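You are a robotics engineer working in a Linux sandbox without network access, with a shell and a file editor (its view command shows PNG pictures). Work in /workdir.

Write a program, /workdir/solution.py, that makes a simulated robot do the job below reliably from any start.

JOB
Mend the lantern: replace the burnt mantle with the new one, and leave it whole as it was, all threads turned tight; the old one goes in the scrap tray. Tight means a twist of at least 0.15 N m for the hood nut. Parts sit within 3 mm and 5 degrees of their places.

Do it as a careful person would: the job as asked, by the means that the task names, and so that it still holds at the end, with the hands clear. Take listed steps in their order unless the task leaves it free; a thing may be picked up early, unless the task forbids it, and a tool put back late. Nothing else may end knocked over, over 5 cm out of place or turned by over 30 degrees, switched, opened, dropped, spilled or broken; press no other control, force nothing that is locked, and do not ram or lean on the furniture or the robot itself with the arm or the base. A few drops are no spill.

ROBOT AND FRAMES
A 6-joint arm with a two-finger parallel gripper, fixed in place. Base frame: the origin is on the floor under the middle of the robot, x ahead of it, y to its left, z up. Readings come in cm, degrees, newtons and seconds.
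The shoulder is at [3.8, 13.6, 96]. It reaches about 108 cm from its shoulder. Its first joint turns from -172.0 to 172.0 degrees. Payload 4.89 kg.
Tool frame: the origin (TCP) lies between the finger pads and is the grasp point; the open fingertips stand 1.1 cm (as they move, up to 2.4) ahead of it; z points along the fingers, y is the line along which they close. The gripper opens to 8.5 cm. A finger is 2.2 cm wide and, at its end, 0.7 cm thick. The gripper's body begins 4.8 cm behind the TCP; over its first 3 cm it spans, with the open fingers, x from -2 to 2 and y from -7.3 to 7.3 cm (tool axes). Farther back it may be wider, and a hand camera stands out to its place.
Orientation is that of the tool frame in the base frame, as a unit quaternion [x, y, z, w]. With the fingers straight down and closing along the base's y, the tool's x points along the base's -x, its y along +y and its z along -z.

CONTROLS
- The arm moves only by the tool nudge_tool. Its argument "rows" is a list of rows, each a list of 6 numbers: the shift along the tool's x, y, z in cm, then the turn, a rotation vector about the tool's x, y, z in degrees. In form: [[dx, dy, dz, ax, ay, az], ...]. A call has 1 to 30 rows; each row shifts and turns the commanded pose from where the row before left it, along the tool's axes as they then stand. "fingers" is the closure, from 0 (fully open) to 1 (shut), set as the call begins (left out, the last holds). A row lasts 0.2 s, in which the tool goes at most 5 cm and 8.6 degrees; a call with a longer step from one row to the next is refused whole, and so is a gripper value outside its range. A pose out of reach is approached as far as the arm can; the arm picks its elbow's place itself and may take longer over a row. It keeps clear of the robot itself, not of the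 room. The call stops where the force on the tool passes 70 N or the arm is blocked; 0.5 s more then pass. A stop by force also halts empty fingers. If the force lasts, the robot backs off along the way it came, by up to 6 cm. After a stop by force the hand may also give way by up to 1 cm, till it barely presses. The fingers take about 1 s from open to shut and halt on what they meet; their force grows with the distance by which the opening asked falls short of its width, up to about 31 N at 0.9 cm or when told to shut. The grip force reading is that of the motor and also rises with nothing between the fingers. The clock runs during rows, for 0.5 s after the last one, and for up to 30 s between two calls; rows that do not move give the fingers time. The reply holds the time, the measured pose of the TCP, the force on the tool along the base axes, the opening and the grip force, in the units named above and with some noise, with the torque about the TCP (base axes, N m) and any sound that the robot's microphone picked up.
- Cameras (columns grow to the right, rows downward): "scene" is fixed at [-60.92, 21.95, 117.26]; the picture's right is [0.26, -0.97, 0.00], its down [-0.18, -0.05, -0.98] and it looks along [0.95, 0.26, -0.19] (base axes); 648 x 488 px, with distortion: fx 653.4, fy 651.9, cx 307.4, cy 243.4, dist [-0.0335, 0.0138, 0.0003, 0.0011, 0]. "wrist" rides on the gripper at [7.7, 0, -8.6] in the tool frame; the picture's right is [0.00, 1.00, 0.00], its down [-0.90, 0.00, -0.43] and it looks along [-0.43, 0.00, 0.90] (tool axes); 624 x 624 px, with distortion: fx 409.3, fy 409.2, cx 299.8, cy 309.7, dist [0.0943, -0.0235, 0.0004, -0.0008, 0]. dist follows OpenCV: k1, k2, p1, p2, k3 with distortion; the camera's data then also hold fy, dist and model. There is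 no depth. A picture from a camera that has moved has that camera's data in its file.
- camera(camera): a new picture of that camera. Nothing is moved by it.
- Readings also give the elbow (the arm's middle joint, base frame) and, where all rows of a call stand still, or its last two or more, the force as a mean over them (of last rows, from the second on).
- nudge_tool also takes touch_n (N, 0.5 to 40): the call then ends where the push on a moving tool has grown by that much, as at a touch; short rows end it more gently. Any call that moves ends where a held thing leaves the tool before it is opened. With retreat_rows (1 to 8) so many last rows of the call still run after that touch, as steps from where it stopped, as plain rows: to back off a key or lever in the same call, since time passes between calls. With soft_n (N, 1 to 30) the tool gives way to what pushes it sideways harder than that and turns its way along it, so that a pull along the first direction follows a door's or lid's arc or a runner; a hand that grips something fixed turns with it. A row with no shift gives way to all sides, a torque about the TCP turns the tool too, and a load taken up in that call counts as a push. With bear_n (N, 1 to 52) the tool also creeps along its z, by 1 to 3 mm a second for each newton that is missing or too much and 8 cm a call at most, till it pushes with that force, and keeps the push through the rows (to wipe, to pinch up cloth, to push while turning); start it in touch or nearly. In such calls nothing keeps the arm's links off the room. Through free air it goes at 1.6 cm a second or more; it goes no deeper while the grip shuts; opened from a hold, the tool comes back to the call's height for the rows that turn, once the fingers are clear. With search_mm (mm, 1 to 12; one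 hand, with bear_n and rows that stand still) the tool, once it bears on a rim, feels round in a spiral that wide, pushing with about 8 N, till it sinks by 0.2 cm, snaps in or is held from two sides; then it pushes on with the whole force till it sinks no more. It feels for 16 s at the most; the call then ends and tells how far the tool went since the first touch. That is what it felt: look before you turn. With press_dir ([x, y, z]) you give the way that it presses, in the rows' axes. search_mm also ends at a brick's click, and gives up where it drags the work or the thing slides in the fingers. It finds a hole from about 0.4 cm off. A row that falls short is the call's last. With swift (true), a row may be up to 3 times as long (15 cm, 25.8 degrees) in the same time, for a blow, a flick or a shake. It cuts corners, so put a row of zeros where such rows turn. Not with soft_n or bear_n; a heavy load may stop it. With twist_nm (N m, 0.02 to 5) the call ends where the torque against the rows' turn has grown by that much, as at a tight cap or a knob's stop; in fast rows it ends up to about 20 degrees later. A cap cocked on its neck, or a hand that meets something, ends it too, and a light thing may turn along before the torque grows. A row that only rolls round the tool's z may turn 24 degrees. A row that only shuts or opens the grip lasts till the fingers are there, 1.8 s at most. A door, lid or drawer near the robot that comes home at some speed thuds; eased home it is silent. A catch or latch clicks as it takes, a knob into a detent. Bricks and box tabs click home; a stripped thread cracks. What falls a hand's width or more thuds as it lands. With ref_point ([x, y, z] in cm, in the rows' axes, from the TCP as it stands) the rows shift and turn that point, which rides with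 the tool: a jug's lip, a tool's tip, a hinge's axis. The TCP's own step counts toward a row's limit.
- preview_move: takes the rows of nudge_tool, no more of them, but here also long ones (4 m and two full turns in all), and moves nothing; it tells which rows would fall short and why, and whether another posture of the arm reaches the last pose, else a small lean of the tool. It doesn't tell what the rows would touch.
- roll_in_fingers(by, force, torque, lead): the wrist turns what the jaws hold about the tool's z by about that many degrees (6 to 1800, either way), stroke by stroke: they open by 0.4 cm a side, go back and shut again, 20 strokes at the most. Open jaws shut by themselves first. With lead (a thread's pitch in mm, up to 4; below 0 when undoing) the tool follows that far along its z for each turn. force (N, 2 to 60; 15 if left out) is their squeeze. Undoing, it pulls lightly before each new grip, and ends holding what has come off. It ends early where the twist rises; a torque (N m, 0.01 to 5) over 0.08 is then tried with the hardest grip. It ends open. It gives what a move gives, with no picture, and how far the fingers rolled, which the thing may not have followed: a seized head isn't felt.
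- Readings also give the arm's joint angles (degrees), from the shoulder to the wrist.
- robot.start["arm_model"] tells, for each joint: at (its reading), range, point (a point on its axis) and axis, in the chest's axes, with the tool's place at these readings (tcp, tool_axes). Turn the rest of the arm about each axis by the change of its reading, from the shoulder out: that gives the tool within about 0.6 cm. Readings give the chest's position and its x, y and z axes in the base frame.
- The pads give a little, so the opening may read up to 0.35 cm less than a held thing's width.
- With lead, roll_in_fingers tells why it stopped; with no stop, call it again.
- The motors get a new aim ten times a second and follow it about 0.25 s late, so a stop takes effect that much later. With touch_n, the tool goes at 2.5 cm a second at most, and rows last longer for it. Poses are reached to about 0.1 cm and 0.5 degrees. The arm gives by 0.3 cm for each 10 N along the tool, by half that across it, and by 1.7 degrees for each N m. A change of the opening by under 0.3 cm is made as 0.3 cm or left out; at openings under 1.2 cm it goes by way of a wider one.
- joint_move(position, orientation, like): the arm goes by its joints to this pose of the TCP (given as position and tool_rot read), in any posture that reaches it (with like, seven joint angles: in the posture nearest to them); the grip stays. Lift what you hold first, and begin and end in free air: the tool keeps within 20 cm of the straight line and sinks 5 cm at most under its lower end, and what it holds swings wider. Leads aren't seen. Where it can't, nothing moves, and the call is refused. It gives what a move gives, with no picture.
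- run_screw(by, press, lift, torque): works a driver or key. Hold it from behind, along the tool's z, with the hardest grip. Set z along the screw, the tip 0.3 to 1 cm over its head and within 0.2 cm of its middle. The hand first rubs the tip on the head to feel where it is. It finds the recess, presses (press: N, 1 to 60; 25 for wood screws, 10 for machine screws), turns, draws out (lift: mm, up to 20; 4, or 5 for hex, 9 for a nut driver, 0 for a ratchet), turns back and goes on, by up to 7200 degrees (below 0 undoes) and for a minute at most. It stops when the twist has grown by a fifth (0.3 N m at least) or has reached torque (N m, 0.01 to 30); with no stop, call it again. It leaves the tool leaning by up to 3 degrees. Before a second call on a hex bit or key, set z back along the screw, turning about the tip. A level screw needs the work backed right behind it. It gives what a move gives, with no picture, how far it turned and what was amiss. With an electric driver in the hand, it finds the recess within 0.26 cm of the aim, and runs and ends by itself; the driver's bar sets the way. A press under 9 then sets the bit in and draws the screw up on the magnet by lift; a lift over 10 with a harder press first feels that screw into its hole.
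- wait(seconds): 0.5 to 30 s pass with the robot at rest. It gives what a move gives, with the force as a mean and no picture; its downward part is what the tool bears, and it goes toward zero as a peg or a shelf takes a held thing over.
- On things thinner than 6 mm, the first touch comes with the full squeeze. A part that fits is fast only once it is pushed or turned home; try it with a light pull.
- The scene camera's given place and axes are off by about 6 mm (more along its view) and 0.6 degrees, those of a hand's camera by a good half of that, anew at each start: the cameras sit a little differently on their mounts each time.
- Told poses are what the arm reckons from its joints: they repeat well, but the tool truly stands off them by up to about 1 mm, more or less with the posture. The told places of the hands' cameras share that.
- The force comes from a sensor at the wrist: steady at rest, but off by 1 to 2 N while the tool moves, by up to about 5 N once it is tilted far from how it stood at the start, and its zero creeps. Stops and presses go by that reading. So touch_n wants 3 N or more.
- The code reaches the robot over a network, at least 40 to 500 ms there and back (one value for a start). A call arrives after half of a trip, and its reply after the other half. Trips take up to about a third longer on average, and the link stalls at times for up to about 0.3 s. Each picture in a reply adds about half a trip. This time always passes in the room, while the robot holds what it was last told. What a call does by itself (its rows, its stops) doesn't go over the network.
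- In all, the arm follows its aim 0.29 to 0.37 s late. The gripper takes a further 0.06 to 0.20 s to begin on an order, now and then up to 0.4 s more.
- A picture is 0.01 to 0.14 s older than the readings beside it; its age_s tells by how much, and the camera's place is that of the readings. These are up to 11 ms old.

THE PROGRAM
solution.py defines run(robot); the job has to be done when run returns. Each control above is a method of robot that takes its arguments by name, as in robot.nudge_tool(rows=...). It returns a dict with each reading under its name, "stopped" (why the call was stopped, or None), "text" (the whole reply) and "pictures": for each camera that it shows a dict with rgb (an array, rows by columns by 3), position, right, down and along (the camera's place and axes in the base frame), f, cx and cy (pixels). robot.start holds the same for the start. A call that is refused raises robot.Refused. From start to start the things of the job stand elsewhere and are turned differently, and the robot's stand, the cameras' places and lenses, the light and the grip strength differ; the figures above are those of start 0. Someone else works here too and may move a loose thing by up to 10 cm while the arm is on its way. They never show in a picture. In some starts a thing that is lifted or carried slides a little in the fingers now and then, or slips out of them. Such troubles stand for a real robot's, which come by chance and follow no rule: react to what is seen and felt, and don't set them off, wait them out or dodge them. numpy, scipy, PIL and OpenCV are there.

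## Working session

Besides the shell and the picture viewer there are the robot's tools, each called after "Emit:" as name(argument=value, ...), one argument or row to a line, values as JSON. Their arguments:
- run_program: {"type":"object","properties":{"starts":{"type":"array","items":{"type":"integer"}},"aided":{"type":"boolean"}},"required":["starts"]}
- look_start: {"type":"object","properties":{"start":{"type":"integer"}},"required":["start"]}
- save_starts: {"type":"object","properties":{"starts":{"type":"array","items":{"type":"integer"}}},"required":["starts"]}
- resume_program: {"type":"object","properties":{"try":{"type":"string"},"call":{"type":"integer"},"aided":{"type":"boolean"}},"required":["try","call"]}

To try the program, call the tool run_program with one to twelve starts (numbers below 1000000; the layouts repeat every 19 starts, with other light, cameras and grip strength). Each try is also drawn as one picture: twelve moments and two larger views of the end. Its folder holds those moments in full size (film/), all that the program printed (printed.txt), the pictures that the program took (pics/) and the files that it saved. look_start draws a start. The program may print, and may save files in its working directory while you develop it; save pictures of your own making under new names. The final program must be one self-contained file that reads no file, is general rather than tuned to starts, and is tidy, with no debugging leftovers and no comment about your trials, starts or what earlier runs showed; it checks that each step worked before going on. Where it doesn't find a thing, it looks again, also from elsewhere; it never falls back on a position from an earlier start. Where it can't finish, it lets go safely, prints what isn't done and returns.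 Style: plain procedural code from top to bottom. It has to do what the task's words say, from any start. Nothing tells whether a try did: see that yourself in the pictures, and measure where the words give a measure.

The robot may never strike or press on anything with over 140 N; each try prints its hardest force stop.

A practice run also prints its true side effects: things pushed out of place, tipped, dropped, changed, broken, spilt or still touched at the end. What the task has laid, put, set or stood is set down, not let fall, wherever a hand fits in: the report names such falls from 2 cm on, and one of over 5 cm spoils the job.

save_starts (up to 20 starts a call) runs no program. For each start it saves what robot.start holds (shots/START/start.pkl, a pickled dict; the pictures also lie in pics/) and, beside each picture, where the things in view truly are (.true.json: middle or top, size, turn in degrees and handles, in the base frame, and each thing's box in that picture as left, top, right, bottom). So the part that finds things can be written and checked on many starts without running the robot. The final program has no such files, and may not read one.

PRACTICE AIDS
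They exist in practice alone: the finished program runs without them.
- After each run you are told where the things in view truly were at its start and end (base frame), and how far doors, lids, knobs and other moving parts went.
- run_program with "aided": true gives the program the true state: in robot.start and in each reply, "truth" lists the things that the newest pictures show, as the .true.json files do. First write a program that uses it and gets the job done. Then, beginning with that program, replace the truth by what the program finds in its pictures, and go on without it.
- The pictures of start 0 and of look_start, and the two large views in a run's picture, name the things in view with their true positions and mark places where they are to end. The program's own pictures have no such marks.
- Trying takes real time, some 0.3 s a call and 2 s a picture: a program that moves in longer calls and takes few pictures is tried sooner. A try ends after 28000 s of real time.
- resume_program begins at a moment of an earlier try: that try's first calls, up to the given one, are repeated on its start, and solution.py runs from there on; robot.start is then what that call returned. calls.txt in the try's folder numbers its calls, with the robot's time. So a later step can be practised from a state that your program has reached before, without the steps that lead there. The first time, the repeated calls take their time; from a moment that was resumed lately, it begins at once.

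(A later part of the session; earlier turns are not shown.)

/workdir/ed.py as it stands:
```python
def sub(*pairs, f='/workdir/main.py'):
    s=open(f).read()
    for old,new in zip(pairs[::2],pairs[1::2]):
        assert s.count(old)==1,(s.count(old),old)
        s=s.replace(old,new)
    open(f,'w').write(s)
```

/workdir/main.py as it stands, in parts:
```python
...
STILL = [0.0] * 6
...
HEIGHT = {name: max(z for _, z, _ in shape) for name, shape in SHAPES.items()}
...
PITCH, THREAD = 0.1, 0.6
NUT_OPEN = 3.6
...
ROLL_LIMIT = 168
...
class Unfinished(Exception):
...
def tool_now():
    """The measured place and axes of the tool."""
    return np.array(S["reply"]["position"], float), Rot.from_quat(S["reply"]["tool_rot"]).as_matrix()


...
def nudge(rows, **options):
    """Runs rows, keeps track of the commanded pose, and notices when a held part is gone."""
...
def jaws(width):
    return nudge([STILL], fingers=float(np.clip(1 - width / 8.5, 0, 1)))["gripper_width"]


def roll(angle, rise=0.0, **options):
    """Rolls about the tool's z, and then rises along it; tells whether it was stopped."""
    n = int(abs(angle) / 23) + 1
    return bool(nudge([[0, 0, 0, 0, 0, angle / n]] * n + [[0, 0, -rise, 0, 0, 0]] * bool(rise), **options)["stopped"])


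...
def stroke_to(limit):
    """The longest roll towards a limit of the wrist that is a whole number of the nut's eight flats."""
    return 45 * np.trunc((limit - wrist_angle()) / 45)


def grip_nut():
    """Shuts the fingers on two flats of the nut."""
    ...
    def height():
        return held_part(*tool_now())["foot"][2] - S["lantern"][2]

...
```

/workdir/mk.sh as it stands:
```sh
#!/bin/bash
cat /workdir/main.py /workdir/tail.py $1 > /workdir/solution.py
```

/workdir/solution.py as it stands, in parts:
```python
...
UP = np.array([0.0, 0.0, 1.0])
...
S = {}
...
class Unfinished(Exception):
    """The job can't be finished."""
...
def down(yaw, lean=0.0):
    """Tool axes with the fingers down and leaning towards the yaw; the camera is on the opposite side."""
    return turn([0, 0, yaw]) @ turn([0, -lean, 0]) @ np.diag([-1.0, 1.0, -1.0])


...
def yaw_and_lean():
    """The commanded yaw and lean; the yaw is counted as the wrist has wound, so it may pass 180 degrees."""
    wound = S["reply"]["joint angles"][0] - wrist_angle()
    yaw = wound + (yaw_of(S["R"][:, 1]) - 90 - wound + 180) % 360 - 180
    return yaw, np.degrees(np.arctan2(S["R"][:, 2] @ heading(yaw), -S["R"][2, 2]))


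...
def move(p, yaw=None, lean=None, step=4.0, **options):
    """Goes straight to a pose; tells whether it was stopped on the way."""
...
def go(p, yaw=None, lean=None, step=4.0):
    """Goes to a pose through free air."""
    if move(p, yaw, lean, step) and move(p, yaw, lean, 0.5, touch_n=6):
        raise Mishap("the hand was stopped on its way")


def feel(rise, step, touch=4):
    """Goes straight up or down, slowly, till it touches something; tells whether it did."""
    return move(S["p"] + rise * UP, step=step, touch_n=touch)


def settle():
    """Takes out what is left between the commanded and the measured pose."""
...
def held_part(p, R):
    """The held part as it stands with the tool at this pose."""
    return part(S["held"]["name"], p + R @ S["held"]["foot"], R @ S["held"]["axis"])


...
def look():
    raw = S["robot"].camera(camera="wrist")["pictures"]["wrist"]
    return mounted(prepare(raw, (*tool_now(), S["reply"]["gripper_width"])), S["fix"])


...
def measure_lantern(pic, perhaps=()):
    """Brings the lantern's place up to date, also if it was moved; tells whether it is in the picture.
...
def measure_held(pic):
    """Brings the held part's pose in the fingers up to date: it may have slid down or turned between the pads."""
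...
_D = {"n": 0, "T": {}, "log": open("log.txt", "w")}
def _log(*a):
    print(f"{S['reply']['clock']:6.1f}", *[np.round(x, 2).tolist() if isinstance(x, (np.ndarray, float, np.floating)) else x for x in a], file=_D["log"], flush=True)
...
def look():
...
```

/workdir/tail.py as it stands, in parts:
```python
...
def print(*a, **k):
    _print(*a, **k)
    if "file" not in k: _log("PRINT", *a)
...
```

```bash
cd /workdir; grep -v refit runs/029_start102/log.txt | cut -c1-200
```

```text
 199.1 look 1 look_from_above<lookouts [44.91, 63.42, 103.44] [58.0, 0.0]
 201.5 look 2 find<bring [48.09, 68.51, 97.02] [58.0, 0.0]
 201.5 hold [58.45, 0.0, 2.25, 0.0]
 206.4 look 3 measure<pick [48.0, 68.38, 97.6] [58.0, 0.0]
 210.4 look 4 measure<pick [48.01, 68.29, 95.2] [58.0, 0.0]
 217.8   nut 2.19 -10.0 [47.95, 68.36, 95.21] [-2.5, 1.6, 0.6]
 217.8    n grip [47.95, 68.36, 95.21] [-2.5, 1.6, 0.6] [0.02, -0.02, 0.03] 2.19 -10 [('base', 1.0, 0, 73.5), (' nut', -98.0, 0, 92.6)]
 223.9   nut 2.24 125.2 [48.02, 68.3, 95.21] [0.8, -0.1, -0.1]
 223.9    n grip [48.02, 68.3, 95.21] [0.8, -0.1, -0.1] [0.04, 0.0, 0.01] 2.24 125 [('base', 1.0, 0, 73.5), (' nut', -98.0, 0, 92.6)]
 226.3    n pull [48.0, 68.31, 95.43] [-0.3, -0.1, -1.3] [0.0, -0.03, 0.01] 2.24 125 [('base', 1.0, 0, 73.5), (' nut', -98.0, 0, 92.8)]
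 228.7    n back [48.0, 68.31, 95.21] [-0.7, -0.4, 0.1] [0.03, -0.07, 0.0] 2.24 125 [('base', 1.0, 0, 73.5), (' nut', -98.0, 0, 92.6)]
 230.5    n roll4 [48.0, 68.31, 95.21] [-0.4, -0.3, 0.3] [0.04, -0.06, 0.0] 2.24 121 [('base', 1.0, 0, 73.5), (' nut', -94.0, 0, 92.6)]
 232.2    n roll4 [48.0, 68.31, 95.21] [-0.2, -0.3, -0.5] [0.04, -0.03, 0.0] 2.19 117 [('base', 1.0, 0, 73.5), (' nut', -91.0, 0, 92.6)]
 234.0    n roll4 [48.0, 68.31, 95.21] [-0.6, 0.1, -0.2] [-0.02, -0.09, 0.01] 2.19 113 [('base', 1.0, 0, 73.5), (' nut', -86.0, 0, 92.6)]
 235.8    n roll4 [48.0, 68.31, 95.21] [-0.1, -0.3, -0.5] [0.05, -0.03, 0.01] 2.19 109 [('base', 1.0, 0, 73.5), (' nut', -82.0, 0, 92.6)]
 237.7    n roll4 [48.01, 68.31, 95.21] [-0.1, 0.1, 0.0] [0.02, -0.03, 0.0] 2.19 106 [('base', 1.0, 0, 73.5), (' nut', -79.0, 0, 92.6)]
 239.4    n roll4 [48.01, 68.31, 95.21] [0.2, 0.2, -0.5] [0.02, -0.02, 0.01] 2.19 101 [('base', 1.0, 0, 73.5), (' nut', -74.0, 0, 92.6)]
 241.2    n roll4 [48.02, 68.32, 95.21] [-0.2, 0.6, -0.2] [-0.06, -0.07, 0.0] 2.19 97 [('base', 1.0, 0, 73.5), (' nut', -71.0, 0, 92.6)]
 243.1    n roll4 [48.02, 68.32, 95.21] [0.5, 0.2, -0.1] [0.01, 0.03, 0.0] 2.19 93 [('base', 1.0, 0, 73.5), (' nut', -66.0, 0, 92.6)]
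 245.4    n pull [48.02, 68.32, 95.41] [-0.3, -0.4, -0.9] [0.04, -0.03, -0.01] 2.19 93 [('base', 1.0, 0, 73.5), (' nut', -66.0, 0, 92.8)]
 247.2    n roll4 [48.03, 68.33, 95.39] [0.0, 0.0, -0.7] [0.01, -0.03, 0.01] 2.19 89 [('base', 1.0, 0, 73.5), (' nut', -63.0, 0, 92.8)]
 249.0    n roll4 [48.03, 68.33, 95.38] [0.1, 0.1, -0.7] [0.01, -0.03, 0.01] 2.19 85 [('base', 1.0, 0, 73.5), (' nut', -58.0, 0, 92.8)]
 250.8    n roll4 [48.04, 68.34, 95.46] [0.1, -0.3, -1.0] [0.04, 0.03, 0.0] 2.19 81 [('base', 1.0, 0, 73.5), (' nut', -55.0, 0, 92.8)]
 252.5    n roll4 [48.04, 68.34, 95.43] [-0.2, -0.6, -1.1] [0.09, -0.01, 0.01] 2.19 77 [('base', 1.0, 0, 73.5), (' nut', -50.0, 0, 92.8)]
 254.9    n press [48.03, 68.35, 95.2] [0.2, -0.7, 6.6] [0.03, 0.08, 0.01] 2.19 77 [('base', 1.0, 0, 73.5), (' nut', -50.0, 0, 92.6)]
 256.7    n roll4 [48.03, 68.36, 95.2] [1.8, 0.2, 6.7] [-0.03, -0.03, 0.0] 2.19 73 [('base', 1.0, 0, 73.5), (' nut', -46.0, 0, 92.6)]
 258.6    n roll4 [48.03, 68.36, 95.2] [1.1, 2.1, 6.5] [0.05, -0.05, -0.01] 2.19 69 [('base', 1.0, 0, 73.5), (' nut', -43.0, 0, 92.6)]
 260.3    n roll4 [48.04, 68.37, 95.2] [1.0, 0.2, 7.2] [0.0, -0.12, 0.0] 2.19 65 [('base', 1.0, 0, 73.5), (' nut', -38.0, 0, 92.6)]
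 262.0    n roll4 [48.04, 68.37, 95.2] [-0.8, 1.5, 7.2] [-0.01, -0.08, 0.01] 2.19 61 [('base', 1.0, 0, 73.5), (' nut', -34.0, 0, 92.6)]
 264.1    n roll4 [48.04, 68.37, 95.2] [0.8, 2.1, 7.1] [-0.02, -0.05, -0.01] 2.19 57 [('base', 1.0, 0, 73.5), (' nut', -30.0, 0, 92.6)]
 265.9    n roll4 [48.03, 68.38, 95.2] [1.5, 3.2, 6.2] [-0.02, -0.05, -0.01] 2.19 53 [('base', 1.0, 0, 73.5), (' nut', -26.0, 0, 92.6)]
 267.6    n roll4 [48.05, 68.37, 95.2] [2.0, 3.2, 6.9] [-0.01, -0.03, 0.0] 2.19 50 [('base', 1.0, 0, 73.5), (' nut', -23.0, 0, 92.6)]
 269.4    n roll4 [48.04, 68.39, 95.2] [1.2, 2.7, 6.6] [0.12, -0.12, 0.0] 2.19 45 [('base', 1.0, 0, 73.5), (' nut', -19.0, 0, 92.6)]
 271.7    n pull [48.06, 68.34, 95.37] [1.6, 2.6, -1.2] [0.15, -0.12, 0.0] 2.19 45 [('base', 1.0, 0, 73.5), (' nut', -19.0, 0, 92.8)]
 271.7 PRINT Stopped: over. Not done: the hood nut to the board, the hood to the board, the heat cap to the board, the globe to the board, the burnt mantle to the tray, the new mantle to the rod, the 
```

```bash
cd /workdir; python3 - <<'E'
from ed import sub
sub('''    grip_nut()
    for _ in range(16):
        jaws(NUT_OPEN)
        roll(stroke_to(ROLL_LIMIT))
        width = grip_nut()
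        stroke = stroke_to(-ROLL_LIMIT)
        roll(stroke, rise=-PITCH * stroke / 360)
        before = tool_now()[0][2]
        nudge([[0, 0, -0.22, 0, 0, 0]] + [STILL] * 3)
        if tool_now()[0][2] - before > 0.13:
            return width
        nudge([[0, 0, 0.22, 0, 0, 0]])
''','''    width = grip_nut()
    for n in range(17):
        before = tool_now()[0][2]
        nudge([[0, 0, -0.22, 0, 0, 0]] + [STILL] * 3)
        if tool_now()[0][2] - before > 0.13:
            return width
        nudge([[0, 0, 0.22, 0, 0, 0]])
        jaws(NUT_OPEN)
        roll(stroke_to(ROLL_LIMIT))
        width = grip_nut()
        stroke = stroke_to(-ROLL_LIMIT)
        # Once the nut is loose, a growing twist would only turn the whole lantern.
        roll(stroke, rise=-PITCH * stroke / 360, twist_nm=0.12 if n else 1.0)
''')
E
awk '$1>315 && $1<690' runs/027_start103/log.txt | cut -c1-190 | head -150
```

```text
 321.9   stop stopped in row 16: the force on the tool changed by as much    [64.74, 52.68, 77.23] [-0.2, -0.6, 0.8] 0.0 2.95
 325.2 look 21 measure<set_down [64.68, 52.62, 86.6] [58.0, 33.0]
 325.2     refit burnt 2 0.97 moved [0.0, -0.02, 0.0] ('err', [-0.06, -0.01, 0.02], 'tilt', 0, 0)
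 329.2 look 22 look_from_above<seen_in_tray [61.95, 48.01, 103.47] [58.0, 0.0]
 329.2     refit burnt 2 0.96 moved [0.01, -0.08, 0.0] ('err', [0.06, -0.14, 0.02], 'tilt', 0, 0)
 329.2 PRINT 329 s: the burnt mantle is in the tray.
 329.2 === done ('burnt', 'tray')
 329.2 hold [58.07, 33.0, 2.9, 0.0]
 335.5 look 23 measure<pick [30.92, 61.11, 82.93] [58.0, 33.0]
 335.5     refit mantle 2 0.96 moved [-0.02, -0.04, 0.0] ('err', [-0.02, -0.09, 0.02], 'tilt', 0, 0)
 340.2 look 24 measure<pick [30.79, 61.09, 76.84] [58.0, 33.0]
 340.2     refit mantle 2 0.82 moved [-0.02, -0.04, 0.0] ('err', [0.0, -0.09, 0.02], 'tilt', 0, 0)
 346.4   held mantle [1.28, -0.02, 3.09] [-0.54, 0.01, -0.84] 2.88 ('err', [0.07, -0.13, 0.02], 'tilt', 0, 0)
 350.9 look 25 put_on_rod<bring [42.81, 57.84, 97.5] [58.0, 33.0]
 350.9     refit base 2 0.86 moved [-0.1, -0.0, 0.0] ('err', [-0.08, -0.06, -0.07], 'tilt', 0, 0)
 350.9     refit mantle 3 0.81 moved [0.12, -0.0, -0.04] ('err', [0.05, -0.05, -0.08], 'tilt', 0, 0)
 350.9     refit mantle 4 0.81 moved [0.02, 0.02, -0.01] ('err', [0.06, -0.03, -0.09], 'tilt', 1, 0)
 350.9   held mantle [1.25, -0.12, 3.15] [-0.54, 0.01, -0.84] 2.88 ('err', [0.05, -0.05, -0.08], 'tilt', 0, 0)
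 358.1   stop stopped in row 21: the force on the tool changed by as much    [42.55, 57.95, 94.78] [0.7, -0.6, -0.6] -0.02 2.88
 359.5 look 26 put_on_rod<bring [42.51, 57.89, 95.22] [58.0, 33.0]
 359.5     refit base 2 0.86 moved [0.02, 0.01, 0.0] ('err', [-0.05, -0.05, -0.07], 'tilt', 0, 0)
 359.5     refit mantle 3 0.84 moved [-0.01, 0.03, 0.01] ('err', [0.03, -0.07, -0.05], 'tilt', 0, 0)
 359.5     refit mantle 4 0.88 moved [0.02, 0.04, -0.03] ('err', [0.05, -0.03, -0.07], 'tilt', 1, 0)
 359.5   held mantle [1.24, -0.09, 3.15] [-0.54, 0.01, -0.84] 2.88 ('err', [0.03, -0.07, -0.05], 'tilt', 0, 0)
 363.9   stop stopped in row 7: the force on the tool changed by as much a   [42.55, 57.91, 94.49] [1.6, -1.8, -0.7] 0.09 2.88
 365.3 look 27 put_on_rod<bring [42.46, 57.92, 94.97] [58.0, 33.0]
 365.3     refit base 2 0.88 moved [-0.01, 0.02, 0.0] ('err', [-0.07, -0.03, -0.07], 'tilt', 0, 0)
 365.3     refit mantle 3 0.82 moved [-0.02, -0.01, 0.01] ('err', [0.06, -0.05, 0.01], 'tilt', 0, 0)
 365.3     refit mantle 4 0.88 moved [0.03, 0.05, -0.03] ('err', [0.09, -0.0, -0.02], 'tilt', 1, 0)
 365.3   held mantle [1.25, -0.07, 3.14] [-0.54, 0.01, -0.84] 2.88 ('err', [0.06, -0.05, 0.01], 'tilt', 0, 0)
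 370.0   stop stopped in row 4: the force on the tool changed by as much a   [42.57, 57.88, 94.76] [0.9, -1.0, -0.4] 0.03 2.88
 371.4 look 28 put_on_rod<bring [42.48, 57.79, 95.22] [58.0, 33.0]
 371.4     refit base 2 0.88 moved [-0.01, -0.04, 0.0] ('err', [-0.08, -0.07, -0.07], 'tilt', 0, 0)
 371.4     refit mantle 3 0.84 moved [-0.01, -0.0, -0.01] ('err', [0.07, -0.08, -0.04], 'tilt', 0, 0)
 371.4     refit mantle 4 0.88 moved [0.03, 0.05, -0.03] ('err', [0.1, -0.04, -0.07], 'tilt', 1, 0)
 371.4   held mantle [1.25, -0.07, 3.14] [-0.54, 0.01, -0.84] 2.88 ('err', [0.07, -0.08, -0.04], 'tilt', 0, 0)
 375.6   stop stopped in row 6: the force on the tool changed by as much a   [42.59, 57.97, 94.77] [1.0, -0.6, -0.8] 0.03 2.88
 376.9 look 29 put_on_rod<bring [42.59, 57.97, 95.18] [58.0, 33.0]
 376.9     refit base 2 0.89 moved [-0.02, 0.04, 0.0] ('err', [-0.1, -0.04, -0.07], 'tilt', 0, 0)
 376.9     refit mantle 3 0.84 moved [-0.04, 0.02, -0.02] ('err', [0.04, -0.08, -0.1], 'tilt', 0, 0)
 376.9     refit mantle 4 0.85 moved [0.02, 0.03, -0.02] ('err', [0.06, -0.05, -0.12], 'tilt', 1, 0)
 376.9   held mantle [1.27, -0.03, 3.15] [-0.54, 0.01, -0.84] 2.88 ('err', [0.04, -0.08, -0.1], 'tilt', 0, 0)
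 380.0   stop stopped in row 5: the force on the tool changed by as much a   [42.5, 57.91, 94.88] [1.1, -0.7, 0.3] 0.03 2.88
 381.3 look 30 put_on_rod<bring [42.44, 57.96, 95.29] [58.0, 33.0]
 381.3     refit base 2 0.86 moved [0.01, 0.01, 0.0] ('err', [-0.09, -0.03, -0.07], 'tilt', 0, 0)
 381.3     refit mantle 3 0.84 moved [0.05, 0.01, 0.03] ('err', [0.03, 0.02, -0.06], 'tilt', 0, 0)
 381.3     refit mantle 4 0.9 moved [0.03, 0.04, -0.03] ('err', [0.06, 0.06, -0.09], 'tilt', 1, 0)
 381.3   held mantle [1.22, -0.06, 3.14] [-0.54, 0.01, -0.84] 2.88 ('err', [0.03, 0.02, -0.06], 'tilt', 0, 0)
 387.3   stop stopped in row 15: the force on the tool changed by as much    [42.55, 57.87, 93.5] [1.3, -0.2, 0.8] 0.06 2.88
 388.6 look 31 put_on_rod<bring [42.55, 57.9, 93.9] [58.0, 33.0]
 388.6     refit base 2 0.87 moved [0.0, -0.01, 0.0] ('err', [-0.09, -0.03, -0.07], 'tilt', 0, 0)
 388.6     refit mantle 3 0.8 moved [-0.01, -0.02, -0.02] ('err', [0.04, -0.07, -0.06], 'tilt', 0, 0)
 388.6     refit mantle 3 0.8 moved [0.01, 0.02, 0.0] ('err', [0.04, -0.06, -0.06], 'tilt', 0, 0)
 388.6     refit mantle 3 0.8 moved [-0.0, -0.0, -0.0] ('err', [0.04, -0.06, -0.06], 'tilt', 0, 0)
 388.6     refit mantle 3 0.8 moved [0.02, 0.04, -0.0] ('err', [0.04, -0.06, -0.06], 'tilt', 0, 0)
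 388.6     refit mantle 4 0.86 moved [0.02, 0.02, -0.02] ('err', [0.06, -0.04, -0.08], 'tilt', 1, 0)
 388.6   held mantle [1.25, -0.06, 3.14] [-0.54, 0.01, -0.84] 2.88 ('err', [0.04, -0.07, -0.06], 'tilt', 0, 0)
 392.8   stop stopped in row 4: the force on the tool changed by as much a   [42.44, 57.78, 93.61] [3.2, 1.7, -0.6] 0.04 2.88
 394.1 look 32 put_on_rod<bring [42.41, 57.74, 93.99] [58.0, 33.0]
 394.1     refit base 2 0.92 moved [-0.04, -0.03, 0.0] ('err', [-0.03, 0.04, -0.07], 'tilt', 0, 1)
 394.1     refit mantle 3 0.84 moved [0.01, 0.03, 0.0] ('err', [0.01, 0.0, -0.07], 'tilt', 0, 0)
 394.1     refit mantle 4 0.89 moved [0.03, 0.04, -0.03] ('err', [0.04, 0.04, -0.11], 'tilt', 1, 0)
 394.1   held mantle [1.23, -0.05, 3.16] [-0.54, 0.01, -0.84] 2.88 ('err', [0.01, 0.0, -0.07], 'tilt', 0, 0)
 400.3   stop stopped in row 11: the force on the tool changed by as much    [42.55, 57.99, 92.72] [3.4, -1.3, -0.4] 0.02 2.88
 401.7 PRINT 402 s: starting over with the new mantle: it doesn't go onto the rod.
 403.1 place [-12.0, 6.0, 0.0] 58.13
 414.8   stop stopped in row 17: the force on the tool changed by as much    [30.41, 64.05, 76.76] [0.8, -0.1, 1.2] 0.04 2.88
 418.3 look 33 measure<set_down [30.41, 63.88, 86.13] [58.0, 33.0]
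 418.3     refit mantle 2 0.96 moved [0.02, -0.01, 0.0] ('err', [-0.02, -0.01, 0.02], 'tilt', 0, 0)
 418.3 hold [58.07, 33.0, 2.9, 0.0]
 424.9 look 34 measure<pick [30.26, 64.11, 82.88] [58.0, 33.0]
 424.9     refit mantle 2 0.89 moved [0.04, -0.0, 0.0] ('err', [0.02, -0.01, 0.02], 'tilt', 0, 0)
 429.6 look 35 measure<pick [30.34, 64.13, 76.9] [58.0, 33.0]
 429.6     refit mantle 2 0.71 moved [0.0, 0.01, 0.0] ('err', [0.0, -0.07, 0.02], 'tilt', 0, 0)
 434.0   held mantle [1.27, -0.0, 3.11] [-0.54, -0.0, -0.84] 2.85 ('err', [0.0, -0.07, 0.02], 'tilt', 0, 0)
 438.5 look 36 put_on_rod<bring [42.57, 57.85, 97.55] [58.0, 33.0]
 438.5     refit base 2 0.87 moved [-0.03, 0.02, 0.0] ('err', [-0.06, -0.04, -0.07], 'tilt', 0, 0)
 438.5     refit mantle 3 0.82 moved [0.08, 0.06, -0.04] ('err', [-0.02, -0.06, -0.04], 'tilt', 0, 0)
 438.5     refit mantle 4 0.86 moved [0.03, 0.03, -0.02] ('err', [0.01, -0.03, -0.06], 'tilt', 1, 0)
 438.5   held mantle [1.22, -0.04, 3.19] [-0.54, -0.0, -0.84] 2.85 ('err', [-0.02, -0.06, -0.04], 'tilt', 0, 0)
 444.9   stop stopped in row 21: the force on the tool changed by as much    [42.48, 57.86, 94.82] [1.8, -0.4, -1.0] 0.03 2.85
 446.2 look 37 put_on_rod<bring [42.39, 57.77, 95.26] [58.0, 33.0]
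 446.2     refit base 2 0.87 moved [0.04, -0.01, 0.0] ('err', [-0.02, -0.05, -0.07], 'tilt', 0, 0)
 446.2     refit mantle 3 0.85 moved [0.03, 0.01, 0.01] ('err', [0.03, -0.03, -0.02], 'tilt', 0, 0)
 446.2     refit mantle 4 0.88 moved [0.03, 0.04, -0.02] ('err', [0.05, 0.0, -0.05], 'tilt', 1, 0)
 446.2   held mantle [1.2, -0.06, 3.2] [-0.54, -0.0, -0.84] 2.85 ('err', [0.03, -0.03, -0.02], 'tilt', 0, 0)
 452.6   stop stopped in row 12: the force on the tool changed by as much    [42.47, 57.85, 93.96] [0.7, -0.9, 0.2] 0.02 2.85
 454.0 look 38 put_on_rod<bring [42.49, 57.84, 94.23] [58.0, 33.0]
 454.0     refit base 2 0.9 moved [-0.02, -0.0, 0.0] ('err', [-0.04, -0.05, -0.07], 'tilt', 0, 0)
 454.0     refit mantle 3 0.84 moved [-0.05, -0.0, 0.01] ('err', [-0.02, -0.07, -0.04], 'tilt', 0, 0)
 454.0     refit mantle 4 0.85 moved [0.06, 0.09, -0.06] ('err', [0.05, 0.02, -0.1], 'tilt', 2, 0)
 454.0   held mantle [1.21, -0.02, 3.17] [-0.54, -0.0, -0.84] 2.85 ('err', [-0.02, -0.07, -0.04], 'tilt', 0, 0)
 456.7   stop stopped in row 3: the force on the tool changed by as much a   [42.46, 57.81, 94.13] [1.2, -0.8, -0.1] 0.08 2.85
 458.1 look 39 put_on_rod<bring [42.45, 57.81, 94.46] [58.0, 33.0]
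 458.1     refit base 2 0.9 moved [0.01, 0.02, 0.0] ('err', [-0.03, -0.02, -0.07], 'tilt', 0, 0)
 458.1     refit mantle 3 0.82 moved [0.04, 0.03, 0.0] ('err', [0.09, -0.06, -0.01], 'tilt', 1, 0)
 458.1     refit mantle 4 0.87 moved [0.05, 0.07, -0.05] ('err', [0.14, 0.01, -0.05], 'tilt', 1, 0)
 458.1   held mantle [1.18, -0.04, 3.2] [-0.54, -0.0, -0.84] 2.85 ('err', [0.09, -0.06, -0.01], 'tilt', 1, 0)
 463.4   stop stopped in row 7: the force on the tool changed by as much a   [42.47, 57.93, 93.87] [3.4, -2.6, -0.6] 0.08 2.85
 464.8 look 40 put_on_rod<bring [42.45, 57.93, 94.25] [58.0, 33.0]
 464.8     refit base 2 0.92 moved [-0.02, -0.01, 0.0] ('err', [-0.05, -0.04, -0.07], 'tilt', 0, 0)
 464.8     refit mantle 3 0.86 moved [0.01, -0.03, -0.01] ('err', [-0.01, -0.08, -0.03], 'tilt', 0, 0)
 464.8     refit mantle 4 0.88 moved [0.06, 0.08, -0.06] ('err', [0.04, 0.0, -0.09], 'tilt', 2, 0)
 464.8   held mantle [1.2, -0.06, 3.19] [-0.54, -0.0, -0.84] 2.85 ('err', [-0.01, -0.08, -0.03], 'tilt', 0, 0)
 469.1   stop stopped in row 6: the force on the tool changed by as much a   [42.37, 57.93, 93.78] [3.9, -1.8, -1.6] 0.05 2.85
 470.5 look 41 put_on_rod<bring [42.33, 57.89, 94.16] [58.0, 33.0]
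 470.5     refit base 2 0.96 moved [-0.04, 0.04, 0.0] ('err', [0.01, 0.01, -0.07], 'tilt', 0, 0)
 470.5     refit mantle 3 0.85 moved [-0.0, 0.03, 0.0] ('err', [0.06, 0.01, -0.02], 'tilt', 0, 0)
 470.5     refit mantle 4 0.85 moved [0.06, 0.08, -0.05] ('err', [0.12, 0.09, -0.07], 'tilt', 2, 0)
 470.5   held mantle [1.18, -0.04, 3.2] [-0.54, -0.0, -0.84] 2.85 ('err', [0.06, 0.01, -0.02], 'tilt', 0, 0)
 473.3   stop stopped in row 4: the force on the tool changed by as much a   [42.39, 57.85, 94.04] [1.4, -0.9, -1.4] 0.03 2.85
 474.7 look 42 put_on_rod<bring [42.39, 57.85, 94.4] [58.0, 33.0]
 474.7     refit base 2 0.94 moved [0.01, -0.03, 0.0] ('err', [-0.08, -0.02, -0.07], 'tilt', 0, 0)
 474.7     refit mantle 3 0.8 moved [-0.02, -0.02, -0.02] ('err', [0.01, -0.04, 0.01], 'tilt', 0, 0)
 474.7     refit mantle 4 0.83 moved [0.05, 0.08, -0.06] ('err', [0.06, 0.04, -0.05], 'tilt', 2, 0)
 474.7   held mantle [1.21, -0.03, 3.21] [-0.54, -0.0, -0.84] 2.85 ('err', [0.01, -0.04, 0.01], 'tilt', 0, 0)
 479.1   stop stopped in row 8: the force on the tool changed by as much a   [42.42, 57.79, 93.6] [2.5, -0.3, -0.6] 0.07 2.85
 480.5 look 43 put_on_rod<bring [42.36, 57.78, 94.08] [58.0, 33.0]
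 480.5     refit base 2 0.9 moved [-0.04, -0.02, 0.0] ('err', [-0.13, -0.03, -0.07], 'tilt', 0, 0)
 480.5     refit mantle 3 0.83 moved [-0.0, 0.01, -0.0] ('err', [-0.02, -0.0, -0.01], 'tilt', 0, 0)
 480.5     refit mantle 4 0.84 moved [0.06, 0.09, -0.06] ('err', [0.04, 0.09, -0.07], 'tilt', 1, 0)
 480.5   held mantle [1.2, -0.02, 3.21] [-0.54, -0.0, -0.84] 2.85 ('err', [-0.02, -0.0, -0.01], 'tilt', 0, 0)
 486.8   stop stopped in row 7: the force on the tool changed by as much a   [42.47, 57.96, 93.45] [0.5, -2.2, -0.7] 0.03 2.85
 488.1 PRINT 488 s: starting over with the new mantle: it doesn't go onto the rod.
 489.3 place [-12.0, 6.0, 0.0] 58.02
 500.5   stop stopped in row 15: the force on the tool changed by as much    [30.41, 64.13, 76.77] [1.4, -1.3, 0.8] 0.15 2.85
 503.8 look 44 measure<set_down [30.35, 63.87, 86.18] [58.0, 33.0]
 503.8     refit mantle 2 0.94 moved [0.04, 0.01, 0.0] ('err', [-0.04, -0.07, 0.02], 'tilt', 0, 0)
 503.8 hold [88.07, 33.0, 2.9, 0.0]
 511.2 look 45 measure<pick [30.7, 64.1, 82.89] [88.0, 33.0]
 511.2     refit mantle 2 0.92 moved [-0.04, -0.01, 0.0] ('err', [-0.0, -0.09, 0.02], 'tilt', 0, 0)
 515.8 look 46 measure<pick [30.68, 64.11, 76.9] [88.0, 33.0]
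 515.8     refit mantle 2 0.87 moved [-0.03, -0.05, 0.0] ('err', [0.01, -0.15, 0.02], 'tilt', 0, 0)
 521.6   held mantle [1.21, -0.0, 3.1] [-0.54, 0.0, -0.84] 2.92 ('err', [-0.08, -0.15, 0.02], 'tilt', 0, 0)
 526.1 look 47 put_on_rod<bring [42.64, 57.78, 97.49] [88.0, 33.0]
 526.1     refit base 2 0.9 moved [0.02, -0.04, 0.0] ('err', [-0.11, -0.07, -0.07], 'tilt', 0, 0)
 526.1     refit mantle 3 0.86 moved [0.03, 0.09, -0.02] ('err', [-0.0, -0.06, -0.04], 'tilt', 0, 1)
 526.1     refit mantle 4 0.86 moved [0.0, -0.0, 0.0] ('err', [-0.0, -0.06, -0.04], 'tilt', 0, 1)
 526.1   held mantle [1.14, -0.03, 3.17] [-0.54, 0.0, -0.84] 2.92 ('err', [-0.0, -0.06, -0.04], 'tilt', 0, 1)
 540.8   stop stopped in row 15: the force on the tool changed by as much    [42.77, 57.75, 90.94] [0.6, -0.9, -1.0] -0.01 2.92
 542.1 look 48 put_on_rod<bring [42.79, 57.77, 91.3] [88.0, 33.0]
 542.1     refit base 2 0.87 moved [0.03, 0.02, 0.0] ('err', [-0.08, -0.06, -0.07], 'tilt', 0, 0)
 542.1     refit mantle 3 0.87 moved [0.01, -0.02, 0.0] ('err', [0.05, -0.09, -0.03], 'tilt', 0, 0)
 542.1     refit mantle 4 0.86 moved [-0.0, 0.0, -0.0] ('err', [0.05, -0.08, -0.03], 'tilt', 0, 0)
 542.1   held mantle [1.16, -0.04, 3.16] [-0.54, 0.0, -0.84] 2.92 ('err', [0.05, -0.09, -0.03], 'tilt', 0, 0)
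 548.8   stop stopped in row 6: the force on the tool changed by as much a   [42.76, 57.7, 88.37] [1.3, -0.3, -0.7] 0.03 2.92
 550.1 look 49 put_on_rod<bring [42.75, 57.68, 88.78] [88.0, 33.0]
 550.1     refit base 2 0.83 moved [0.01, -0.0, 0.0] ('err', [-0.07, -0.06, -0.07], 'tilt', 0, 0)
 550.1     refit mantle 3 0.87 moved [0.01, 0.04, -0.02] ('err', [0.02, -0.04, -0.07], 'tilt', 0, 0)
 550.1     refit mantle 4 0.88 moved [0.0, 0.01, -0.01] ('err', [0.02, -0.03, -0.07], 'tilt', 0, 0)
```

```bash
cd /workdir; python3 mkres.py runs/027_start103 350.5 5 0; cat >> solution.py <<'E'

def tell(what):
    r = S["reply"]
    _log("   n", what, r["position"], np.array(r["wrist_force"]) - _D.get("bias", 0), r["wrist_torque"], "foot", held_part(*tool_now())["foot"] - S["lantern"], str(r["stopped"])[:20])
def bring(name, goal):
    if (name, goal) != ("mantle", "rod"): return
    yaw, lean = yaw_and_lean()
    pic = look(); measure_lantern(pic); measure_held(pic)
    foot = S["lantern"] + 19.8 * UP
    go(foot - held_part(np.zeros(3), down(yaw, lean))["foot"], yaw, lean, step=0.5)
    settle()
    _D["bias"] = np.array(nudge([STILL] * 3)["wrist_force"]); tell("free"); _log("bias", _D["bias"])
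    feel(-0.9, 0.15, touch=3); nudge([STILL] * 3); tell("in")
    for i in range(8):
        d = S["R"].T @ (-0.15 * UP)
        nudge([np.r_[d, 0, 0, 0]] + [STILL] * 3); tell("down")
    for i in range(4):
        move(S["p"] - 1.0 * UP, step=0.15, soft_n=1.5, touch_n=6); S["p"], S["R"] = tool_now(); tell("soft"); _log(np.array(yaw_and_lean()))
        nudge([STILL] * 3); tell("still")
    for i in range(4):
        move(S["p"] - 1.5 * UP, step=0.5, soft_n=1.5, touch_n=6); S["p"], S["R"] = tool_now(); tell("soft"); _log(np.array(yaw_and_lean()))
        nudge([STILL] * 3); tell("still")
    look()
    S["held"] = None; S["lantern"] = None
    raise Unfinished("over")
E
```

```text
runs/027_start103/025.pkl put_on_rod<bring 350.9 ['191', '350.9', 's', 'nudge_tool']
```

Emit:
resume_program(
  try="027_start103",
  call=191,
  aided=true,
)

```text
start 103: the program ran to its end; ended at 399 s after 33 calls; force stops 0; side effects: ln mantle is still touched; picture: runs/030_start103/film.png
truly, at the start (base frame, cm): new mantle middle [31.1, 61.8, 75.8], turned 133.0 degrees; glass globe middle [43.0, 58.5, 84.1], turned 0.0 degrees; lantern hood middle [43.0, 58.5, 90.3], turned 0.0 degrees; hood nut middle [43.0, 58.5, 92.8], turned 0.0 degrees; burnt mantle middle [43.0, 58.5, 83.6], turned 0.0 degrees; scrap top [65.0, 53.5, 73.9], turned 0.0 degrees
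truly, at the end (base frame, cm): new mantle middle [42.9, 58.5, 83.7], turned 132.0 degrees; glass globe middle [47.0, 46.4, 77.5], turned 0.0 degrees; heat cap middle [13.1, 50.4, 74.6], turned 0.0 degrees; lantern hood middle [53.0, 68.5, 75.2], turned 15.0 degrees; hood nut middle [35.0, 48.5, 74.3], turned 126.0 degrees; burnt mantle middle [65.1, 53.2, 76.2], turned -1.0 degrees; scrap top [65.0, 53.5, 73.9], turned 0.0 degrees; lantern base middle [42.9, 58.5, 83.3], turned 0.0 degrees; mending board middle [43.0, 58.5, 72.7], turned 0.0 degrees; scrap tray middle [65.0, 53.5, 75.0], turned 0.0 degrees; lantern leaflet middle [66.2, 92.7, 85.3], turned 12.0 degrees
Stopped: over. Not done: the new mantle to the rod, the globe to the rod, the heat cap to the rod, the hood to the rod, the hood nut to the rod.
```

```bash
cd /workdir; cut -c1-200 runs/030_start103/log.txt
```

```text
 350.9 look 1 bring<run [42.83, 57.83, 97.46] [58.0, 33.0]
 350.9     refit base 2 0.86 moved [-0.13, 0.02, 0.0] ('err', [-0.11, -0.04, -0.07], 'tilt', 0, 0)
 350.9     refit mantle 3 0.8 moved [0.06, 0.03, -0.0] ('err', [0.01, -0.03, -0.08], 'tilt', 0, 0)
 350.9     refit mantle 3 0.79 moved [0.06, 0.02, -0.02] ('err', [0.01, -0.03, -0.08], 'tilt', 0, 0)
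 350.9     refit mantle 3 0.8 moved [0.03, -0.02, 0.02] ('err', [0.01, -0.03, -0.08], 'tilt', 0, 0)
 350.9     refit mantle 3 0.8 moved [0.04, -0.01, -0.01] ('err', [0.01, -0.03, -0.08], 'tilt', 0, 0)
 350.9     refit mantle 4 0.82 moved [0.02, 0.02, -0.01] ('err', [0.03, -0.01, -0.1], 'tilt', 1, 0)
 350.9   held mantle [1.24, -0.06, 3.12] [-0.54, 0.01, -0.84] 2.88 ('err', [0.01, -0.03, -0.08], 'tilt', 0, 0)
 356.9    n free [42.5, 57.88, 96.51] [0.0, 0.0, 0.0] [0.0, 0.06, 0.07] foot [-0.01, -0.05, 19.75] None
 356.9 bias [0.9, -0.4, 0.1]
 360.4    n in [42.44, 57.91, 95.67] [-1.0, 0.0, -0.1] [0.02, -0.08, -0.01] foot [-0.07, -0.02, 18.91] None
 362.0    n down [42.44, 57.92, 95.47] [-0.7, 0.7, 0.4] [-0.1, -0.01, 0.0] foot [-0.07, -0.01, 18.71] None
 363.5    n down [42.49, 57.99, 95.37] [-0.5, -0.2, -0.3] [0.06, -0.02, 0.06] foot [-0.02, 0.06, 18.61] None
 365.1    n down [42.49, 57.99, 95.14] [-0.6, -0.3, -0.3] [0.07, -0.03, 0.05] foot [-0.02, 0.06, 18.38] None
 366.7    n down [42.52, 58.0, 95.06] [-0.6, -0.2, -0.3] [0.07, -0.02, 0.03] foot [0.01, 0.07, 18.3] None
 368.2    n down [42.53, 58.0, 94.93] [0.4, -0.3, 0.4] [0.06, -0.04, 0.03] foot [0.02, 0.07, 18.17] None
 369.8    n down [42.56, 57.94, 94.8] [1.1, -1.1, 2.1] [0.08, -0.13, 0.03] foot [0.07, 0.02, 18.04] None
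 371.3    n down [42.56, 57.95, 94.63] [2.3, -0.8, 0.7] [-0.07, -0.12, 0.0] foot [0.06, 0.02, 17.87] None
 372.9    n down [42.57, 57.95, 94.45] [2.8, -1.4, 0.5] [0.05, -0.06, 0.06] foot [0.07, 0.02, 17.69] None
 375.1    n soft [42.55, 57.94, 93.52] [1.9, -0.8, 1.0] [-0.07, -0.12, -0.02] foot [0.05, 0.01, 16.76] None
 375.1 [57.94, 33.03]
 376.4    n still [42.55, 57.94, 93.51] [2.0, -1.1, 0.9] [-0.03, -0.11, 0.0] foot [0.05, 0.01, 16.75] None
 378.6    n soft [42.55, 57.95, 92.51] [1.7, -1.5, 0.3] [0.04, -0.18, -0.01] foot [0.06, 0.02, 15.75] None
 378.6 [58.05, 33.09]
 379.9    n still [42.55, 57.95, 92.51] [1.8, -1.6, 0.3] [0.05, -0.17, 0.0] foot [0.06, 0.02, 15.75] None
 382.1    n soft [42.53, 57.96, 91.44] [2.2, -1.7, 1.5] [0.0, -0.08, 0.02] foot [0.04, 0.03, 14.68] None
 382.1 [58.05, 33.09]
 383.5    n still [42.53, 57.96, 91.43] [2.2, -1.2, 1.4] [-0.03, -0.1, 0.0] foot [0.04, 0.03, 14.67] None
 385.6    n soft [42.54, 57.92, 90.5] [2.2, -1.8, 1.9] [0.01, -0.04, 0.01] foot [0.05, -0.0, 13.74] None
 385.6 [57.93, 33.13]
 387.0    n still [42.54, 57.93, 90.49] [2.1, -1.9, 1.5] [0.05, -0.06, 0.02] foot [0.05, 0.01, 13.73] None
 388.6    n soft [42.52, 57.95, 89.03] [3.0, -1.4, 1.3] [-0.02, 0.04, 0.04] foot [0.03, 0.03, 12.27] None
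 388.6 [57.93, 33.13]
 389.9    n still [42.52, 57.95, 89.02] [2.5, -1.6, 0.9] [0.04, -0.03, 0.04] foot [0.03, 0.03, 12.26] None
 391.5    n soft [42.52, 57.95, 87.47] [2.4, -1.5, 1.2] [-0.04, -0.08, 0.0] foot [0.03, 0.03, 10.71] None
 391.5 [57.93, 33.13]
 392.8    n still [42.52, 57.95, 87.46] [1.9, -1.6, 1.2] [0.02, -0.06, 0.01] foot [0.03, 0.03, 10.7] None
 394.4    n soft [42.5, 57.92, 85.98] [0.5, -0.8, 0.3] [0.08, 0.0, 0.07] foot [0.01, -0.0, 9.22] None
 394.4 [57.93, 33.13]
 395.8    n still [42.5, 57.92, 85.97] [2.2, -2.0, -0.4] [0.09, 0.01, 0.02] foot [0.02, -0.03, 9.21] None
 397.3    n soft [42.51, 57.97, 84.58] [2.5, -1.2, 2.3] [0.01, 0.07, 0.04] foot [0.04, 0.03, 7.82] None
 397.3 [57.96, 33.17]
 398.7    n still [42.51, 57.97, 84.58] [2.5, -1.1, 2.0] [0.03, 0.06, 0.03] foot [0.04, 0.03, 7.82] None
 398.7 look 2 bring<run [42.51, 57.97, 84.58] [58.0, 33.0]
 398.7 PRINT Stopped: over. Not done: the new mantle to the rod, the globe to the rod, the heat cap to the rod, the hood to the rod, the hood nut to the rod.
```

```bash
cd /workdir; python3 - <<'E'
from ed import sub
sub('''        touched = False
        for level, step in ((HEIGHT["base"] - HEIGHT[name] - 1.4, 0.15), (seat + 1.0, 0.5), (seat - 0.5, 0.12)):
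            level = max(level, seat - 0.5)
            if not touched and height() > level + 0.1:
                touched = feel(level - height(), step, touch=3)
''','''        # The lightest touch counts at the rod's tip; further down the rod rubs in the part's holes.
        touched, tip = False, HEIGHT["base"]
        for level, step, touch in ((tip - 0.8, 0.15, 3), (tip - HEIGHT[name] - 1.4, 0.15, 6), (seat + 1.0, 0.5, 6),
                                   (seat - 0.5, 0.12, 5)):
            level = max(level, seat - 0.5)
            if not touched and height() > level + 0.1:
                touched = feel(level - height(), step, touch)
''')
E
grep -v refit runs/027_start100/log.txt | grep -n -B12 -A14 "isn't where" | cut -c1-190
```

```text
35- 219.3 look 14 measure<pick [35.19, 82.47, 76.29] [-4.0, 15.0]
36- 222.9   held nut [-0.96, -0.61, 1.85] [0.62, 0.77, -0.17] 2.32 ('err', [-0.02, 0.01, 0.13], 'tilt', 90, 90)
37- 226.1 place [-8.0, -10.0, 0.0] 109.18
38- 240.9   stop stopped in row 14: the force on the tool changed by as much    [35.17, 67.88, 76.26] [0.7, -0.6, -0.1] 0.02 2.32
39- 244.7 look 15 measure<set_down [35.14, 67.75, 84.41] [109.0, 15.0]
40- 244.7 hold [61.91, 33.0, 2.25, -0.95]
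41- 254.4 look 16 measure<pick [34.02, 67.47, 82.2] [62.0, 33.0]
42- 259.6 look 17 measure<pick [34.02, 67.27, 76.38] [62.0, 33.0]
43- 265.7   held nut [-1.1, -0.0, 2.69] [0.84, 0.01, -0.55] 2.2 ('err', [-0.06, 0.05, 0.13], 'tilt', 90, 90)
44- 268.9 place [-8.0, -10.0, 0.0] -40.82
45- 284.4   stop stopped in row 15: the force on the tool changed by as much    [36.09, 67.52, 75.96] [0.8, -1.2, 1.9] 0.02 2.2
46- 288.2 look 18 measure<set_down [36.14, 67.53, 83.74] [-41.0, -57.0]
47: 288.2 PRINT 288 s: starting over with the hood nut: it isn't where it was.
48- 302.2 look 19 look_from_above<lookouts [40.21, 73.27, 103.55] [64.0, 0.0]
49- 304.5 look 20 find<bring [42.71, 78.72, 97.05] [64.0, 0.0]
50- 307.4 look 21 look_from_above<lookouts [33.51, 62.14, 103.56] [64.0, 0.0]
51- 310.9 look 22 look_from_above<find [35.04, 62.86, 103.58] [94.0, 0.0]
52- 323.5 look 23 look_closely<find [34.56, 68.81, 80.11] [34.0, 0.0]
53- 323.5 hold [34.18, 33.0, 2.25, -0.56]
54- 333.9 look 24 measure<pick [33.7, 68.07, 82.22] [34.0, 33.0]
55- 339.3 look 25 measure<pick [33.77, 68.0, 76.37] [34.0, 33.0]
56- 344.0   held nut [-0.36, 0.0, 1.68] [0.54, 0.0, 0.84] 2.36 ('err', [-0.06, 0.16, 0.04], 'tilt', 180, 180)
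57- 347.2 place [-8.0, -10.0, 0.0] -40.82
58- 362.3   stop stopped in row 16: the force on the tool changed by as much    [36.44, 67.21, 75.88] [0.7, -1.2, 1.4] 0.03 2.32
59- 366.1 look 26 measure<set_down [36.46, 67.23, 84.22] [-41.0, -57.0]
60- 366.1 hold [-40.74, 33.0, 2.25, -0.95]
61- 376.8 look 27 measure<pick [33.9, 69.8, 82.27] [-41.0, 33.0]
```

```bash
cd /workdir; grep -E "hold|held|PRINT|stop|place" runs/027_start100/log.txt | sed -n 1,48p | cut -c1-170; awk '$1>280 && $1<290' runs/027_start100/log.txt | cut -c1-170
```

```text
  41.2   stop stopped in row 5: the force on the tool changed by as much a   [42.95, 78.56, 96.02] [-0.1, 0.4, 1.0] 0.01 0.0
  42.4 hold [64.18, 0.0, 2.25, 0.0]
 177.2   held nut [0.01, 0.01, 2.61] [-0.0, -0.0, -1.0] 2.2 ('err', [-0.04, 0.02, 1.0], 'tilt', 0, 0)
 179.1 place [-8.0, -10.0, 0.0] 64.18
 181.2   stop stopped in row 6: the held thing left the tool; the commande THUD  [40.71, 75.72, 97.12] [-0.2, 0.6, -0.7] 0.02 0.0
 181.2 PRINT 181 s: starting over with the hood nut: it slipped out of the fingers.
 205.8 hold None
 205.8 hold [-3.71, 15.0, 2.5, -0.6]
 222.9   held nut [-0.96, -0.61, 1.85] [0.62, 0.77, -0.17] 2.32 ('err', [-0.02, 0.01, 0.13], 'tilt', 90, 90)
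 226.1 place [-8.0, -10.0, 0.0] 109.18
 240.9   stop stopped in row 14: the force on the tool changed by as much    [35.17, 67.88, 76.26] [0.7, -0.6, -0.1] 0.02 2.32
 244.7 hold [61.91, 33.0, 2.25, -0.95]
 265.7   held nut [-1.1, -0.0, 2.69] [0.84, 0.01, -0.55] 2.2 ('err', [-0.06, 0.05, 0.13], 'tilt', 90, 90)
 268.9 place [-8.0, -10.0, 0.0] -40.82
 284.4   stop stopped in row 15: the force on the tool changed by as much    [36.09, 67.52, 75.96] [0.8, -1.2, 1.9] 0.02 2.2
 288.2 PRINT 288 s: starting over with the hood nut: it isn't where it was.
 323.5 hold [34.18, 33.0, 2.25, -0.56]
 344.0   held nut [-0.36, 0.0, 1.68] [0.54, 0.0, 0.84] 2.36 ('err', [-0.06, 0.16, 0.04], 'tilt', 180, 180)
 347.2 place [-8.0, -10.0, 0.0] -40.82
 362.3   stop stopped in row 16: the force on the tool changed by as much    [36.44, 67.21, 75.88] [0.7, -1.2, 1.4] 0.03 2.32
 366.1 hold [-40.74, 33.0, 2.25, -0.95]
 387.0   held nut [-1.13, -0.03, 2.64] [0.84, 0.02, -0.55] 2.2 ('err', [-0.14, 0.23, 0.13], 'tilt', 90, 90)
 390.2 place [-8.0, -10.0, 0.0] -40.82
 404.2   stop stopped in row 14: the force on the tool changed by as much    [36.2, 67.56, 76.2] [1.0, -1.0, 2.1] 0.04 2.2
 408.0 hold [124.18, 0.0, 2.25, 0.0]
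 433.7   held nut [-0.02, 0.0, 2.53] [-0.0, -0.0, -1.0] 2.36 ('err', [0.05, 0.1, 0.04], 'tilt', 0, 0)
 436.9 place [-8.0, -10.0, 0.0] 124.18
 448.4   stop stopped in row 14: the force on the tool changed by as much    [34.93, 68.61, 76.06] [0.2, 0.7, 0.3] 0.01 2.36
 452.3 PRINT 452 s: the hood nut is on the board.
 452.3 hold [64.18, 0.0, 4.0, 0.0]
 469.6   held hood [0.01, -0.0, 4.37] [-0.0, 0.0, -1.0] 4.08 ('err', [-0.09, 0.11, 0.04], 'tilt', 0, 0)
 474.1 place [-30.0, 0.0, 0.0] 64.18
 487.4   stop stopped in row 15: the force on the tool changed by as much    [12.81, 78.62, 77.87] [0.6, 1.0, 0.0] -0.01 4.08
 491.1 PRINT 491 s: the hood is on the board.
 491.1 hold [64.18, 0.0, 2.7, 0.0]
 510.8   held cap [-0.05, 0.01, 3.56] [0.0, -0.0, -1.0] 2.6 ('err', [0.02, 0.08, 0.09], 'tilt', 0, 0)
 514.6 place [-16.0, 4.0, 0.0] 64.18
 528.9   stop stopped in row 15: the force on the tool changed by as much    [26.9, 82.56, 77.11] [0.0, 0.6, 0.1] 0.02 2.6
 532.7 PRINT 533 s: the heat cap is on the board.
 532.7 hold [64.18, 15.0, 5.8, 0.0]
 550.6   held globe [2.01, -0.03, 8.21] [-0.26, 0.0, -0.97] 5.8 ('err', [-0.02, 0.08, 0.04], 'tilt', 0, 0)
 557.5 place [2.0, -12.0, 0.0] 64.18
 569.6   stop stopped in row 14: the force on the tool changed by as much    [45.0, 66.59, 81.98] [0.3, 0.6, 0.3] -0.01 5.8
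 573.8 PRINT 574 s: the globe is on the board.
 573.8 hold [64.18, 33.0, 2.9, 0.0]
 593.0   held burnt [1.32, -0.0, 3.12] [-0.55, 0.0, -0.84] 2.92 ('err', [-0.02, 0.11, 0.09], 'tilt', 0, 0)
 617.6   stop stopped in row 14: the force on the tool changed by as much    [64.48, 72.65, 77.27] [0.1, 0.4, 1.7] -0.02 2.92
 626.8 PRINT 627 s: the burnt mantle is in the tray.
 284.4   stop stopped in row 15: the force on the tool changed by as much    [36.09, 67.52, 75.96] [0.8, -1.2, 1.9] 0.02 2.2
 288.2 look 18 measure<set_down [36.14, 67.53, 83.74] [-41.0, -57.0]
 288.2     refit nut 2 0.97 moved [0.03, -0.04, 0.0] ('err', [0.01, 0.22, 0.04], 'tilt', 0, 180)
 288.2 PRINT 288 s: starting over with the hood nut: it isn't where it was.
```

```bash
cd /workdir; awk 'length>120{print FILENAME": "FNR": "length}' main.py; python3 - <<'E'
import ast,re
src=open('main.py').read(); t=ast.parse(src)
names=[n.name for n in t.body if isinstance(n,(ast.FunctionDef,ast.ClassDef))]
for n in t.body:
    if isinstance(n,ast.Assign):
        for x in ast.walk(n.targets[0]):
            if isinstance(x,ast.Name): names.append(x.id)
for n in set(names):
    c=len(re.findall(r'\b'+n+r'\b',src))
    if c<2: print('unused',n)
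for f in t.body:
    if isinstance(f,ast.FunctionDef):
        st={x.id for x in ast.walk(f) if isinstance(x,ast.Name) and isinstance(x.ctx,ast.Store)}|{a.arg for a in f.args.args}
        ld={x.id for x in ast.walk(f) if isinstance(x,ast.Name) and isinstance(x.ctx,ast.Load)}
        if st-ld-{'_'}: print(f.name,st-ld-{'_'})
print([f.name for f in t.body if isinstance(f,ast.FunctionDef) and not ast.get_docstring(f)])
E
```

```text
main.py: 451: 124
main.py: 1363: 121
unused run
['unit', 'heading', 'yaw_of', 'turn', 'part', 'middle', 'tilt_of', 'level_grid', 'project', 'rays', 'sample', 'inside', 'views', 'share_on_lines', 'spot_tray', 'known_things', 'in_full_sight', 'wrist_angle', 'jaws', 'take_as_held', 'look', 'where', 'forget', 'find_tray', 'release', 'park', 'seen_in_tray', 'run']
```

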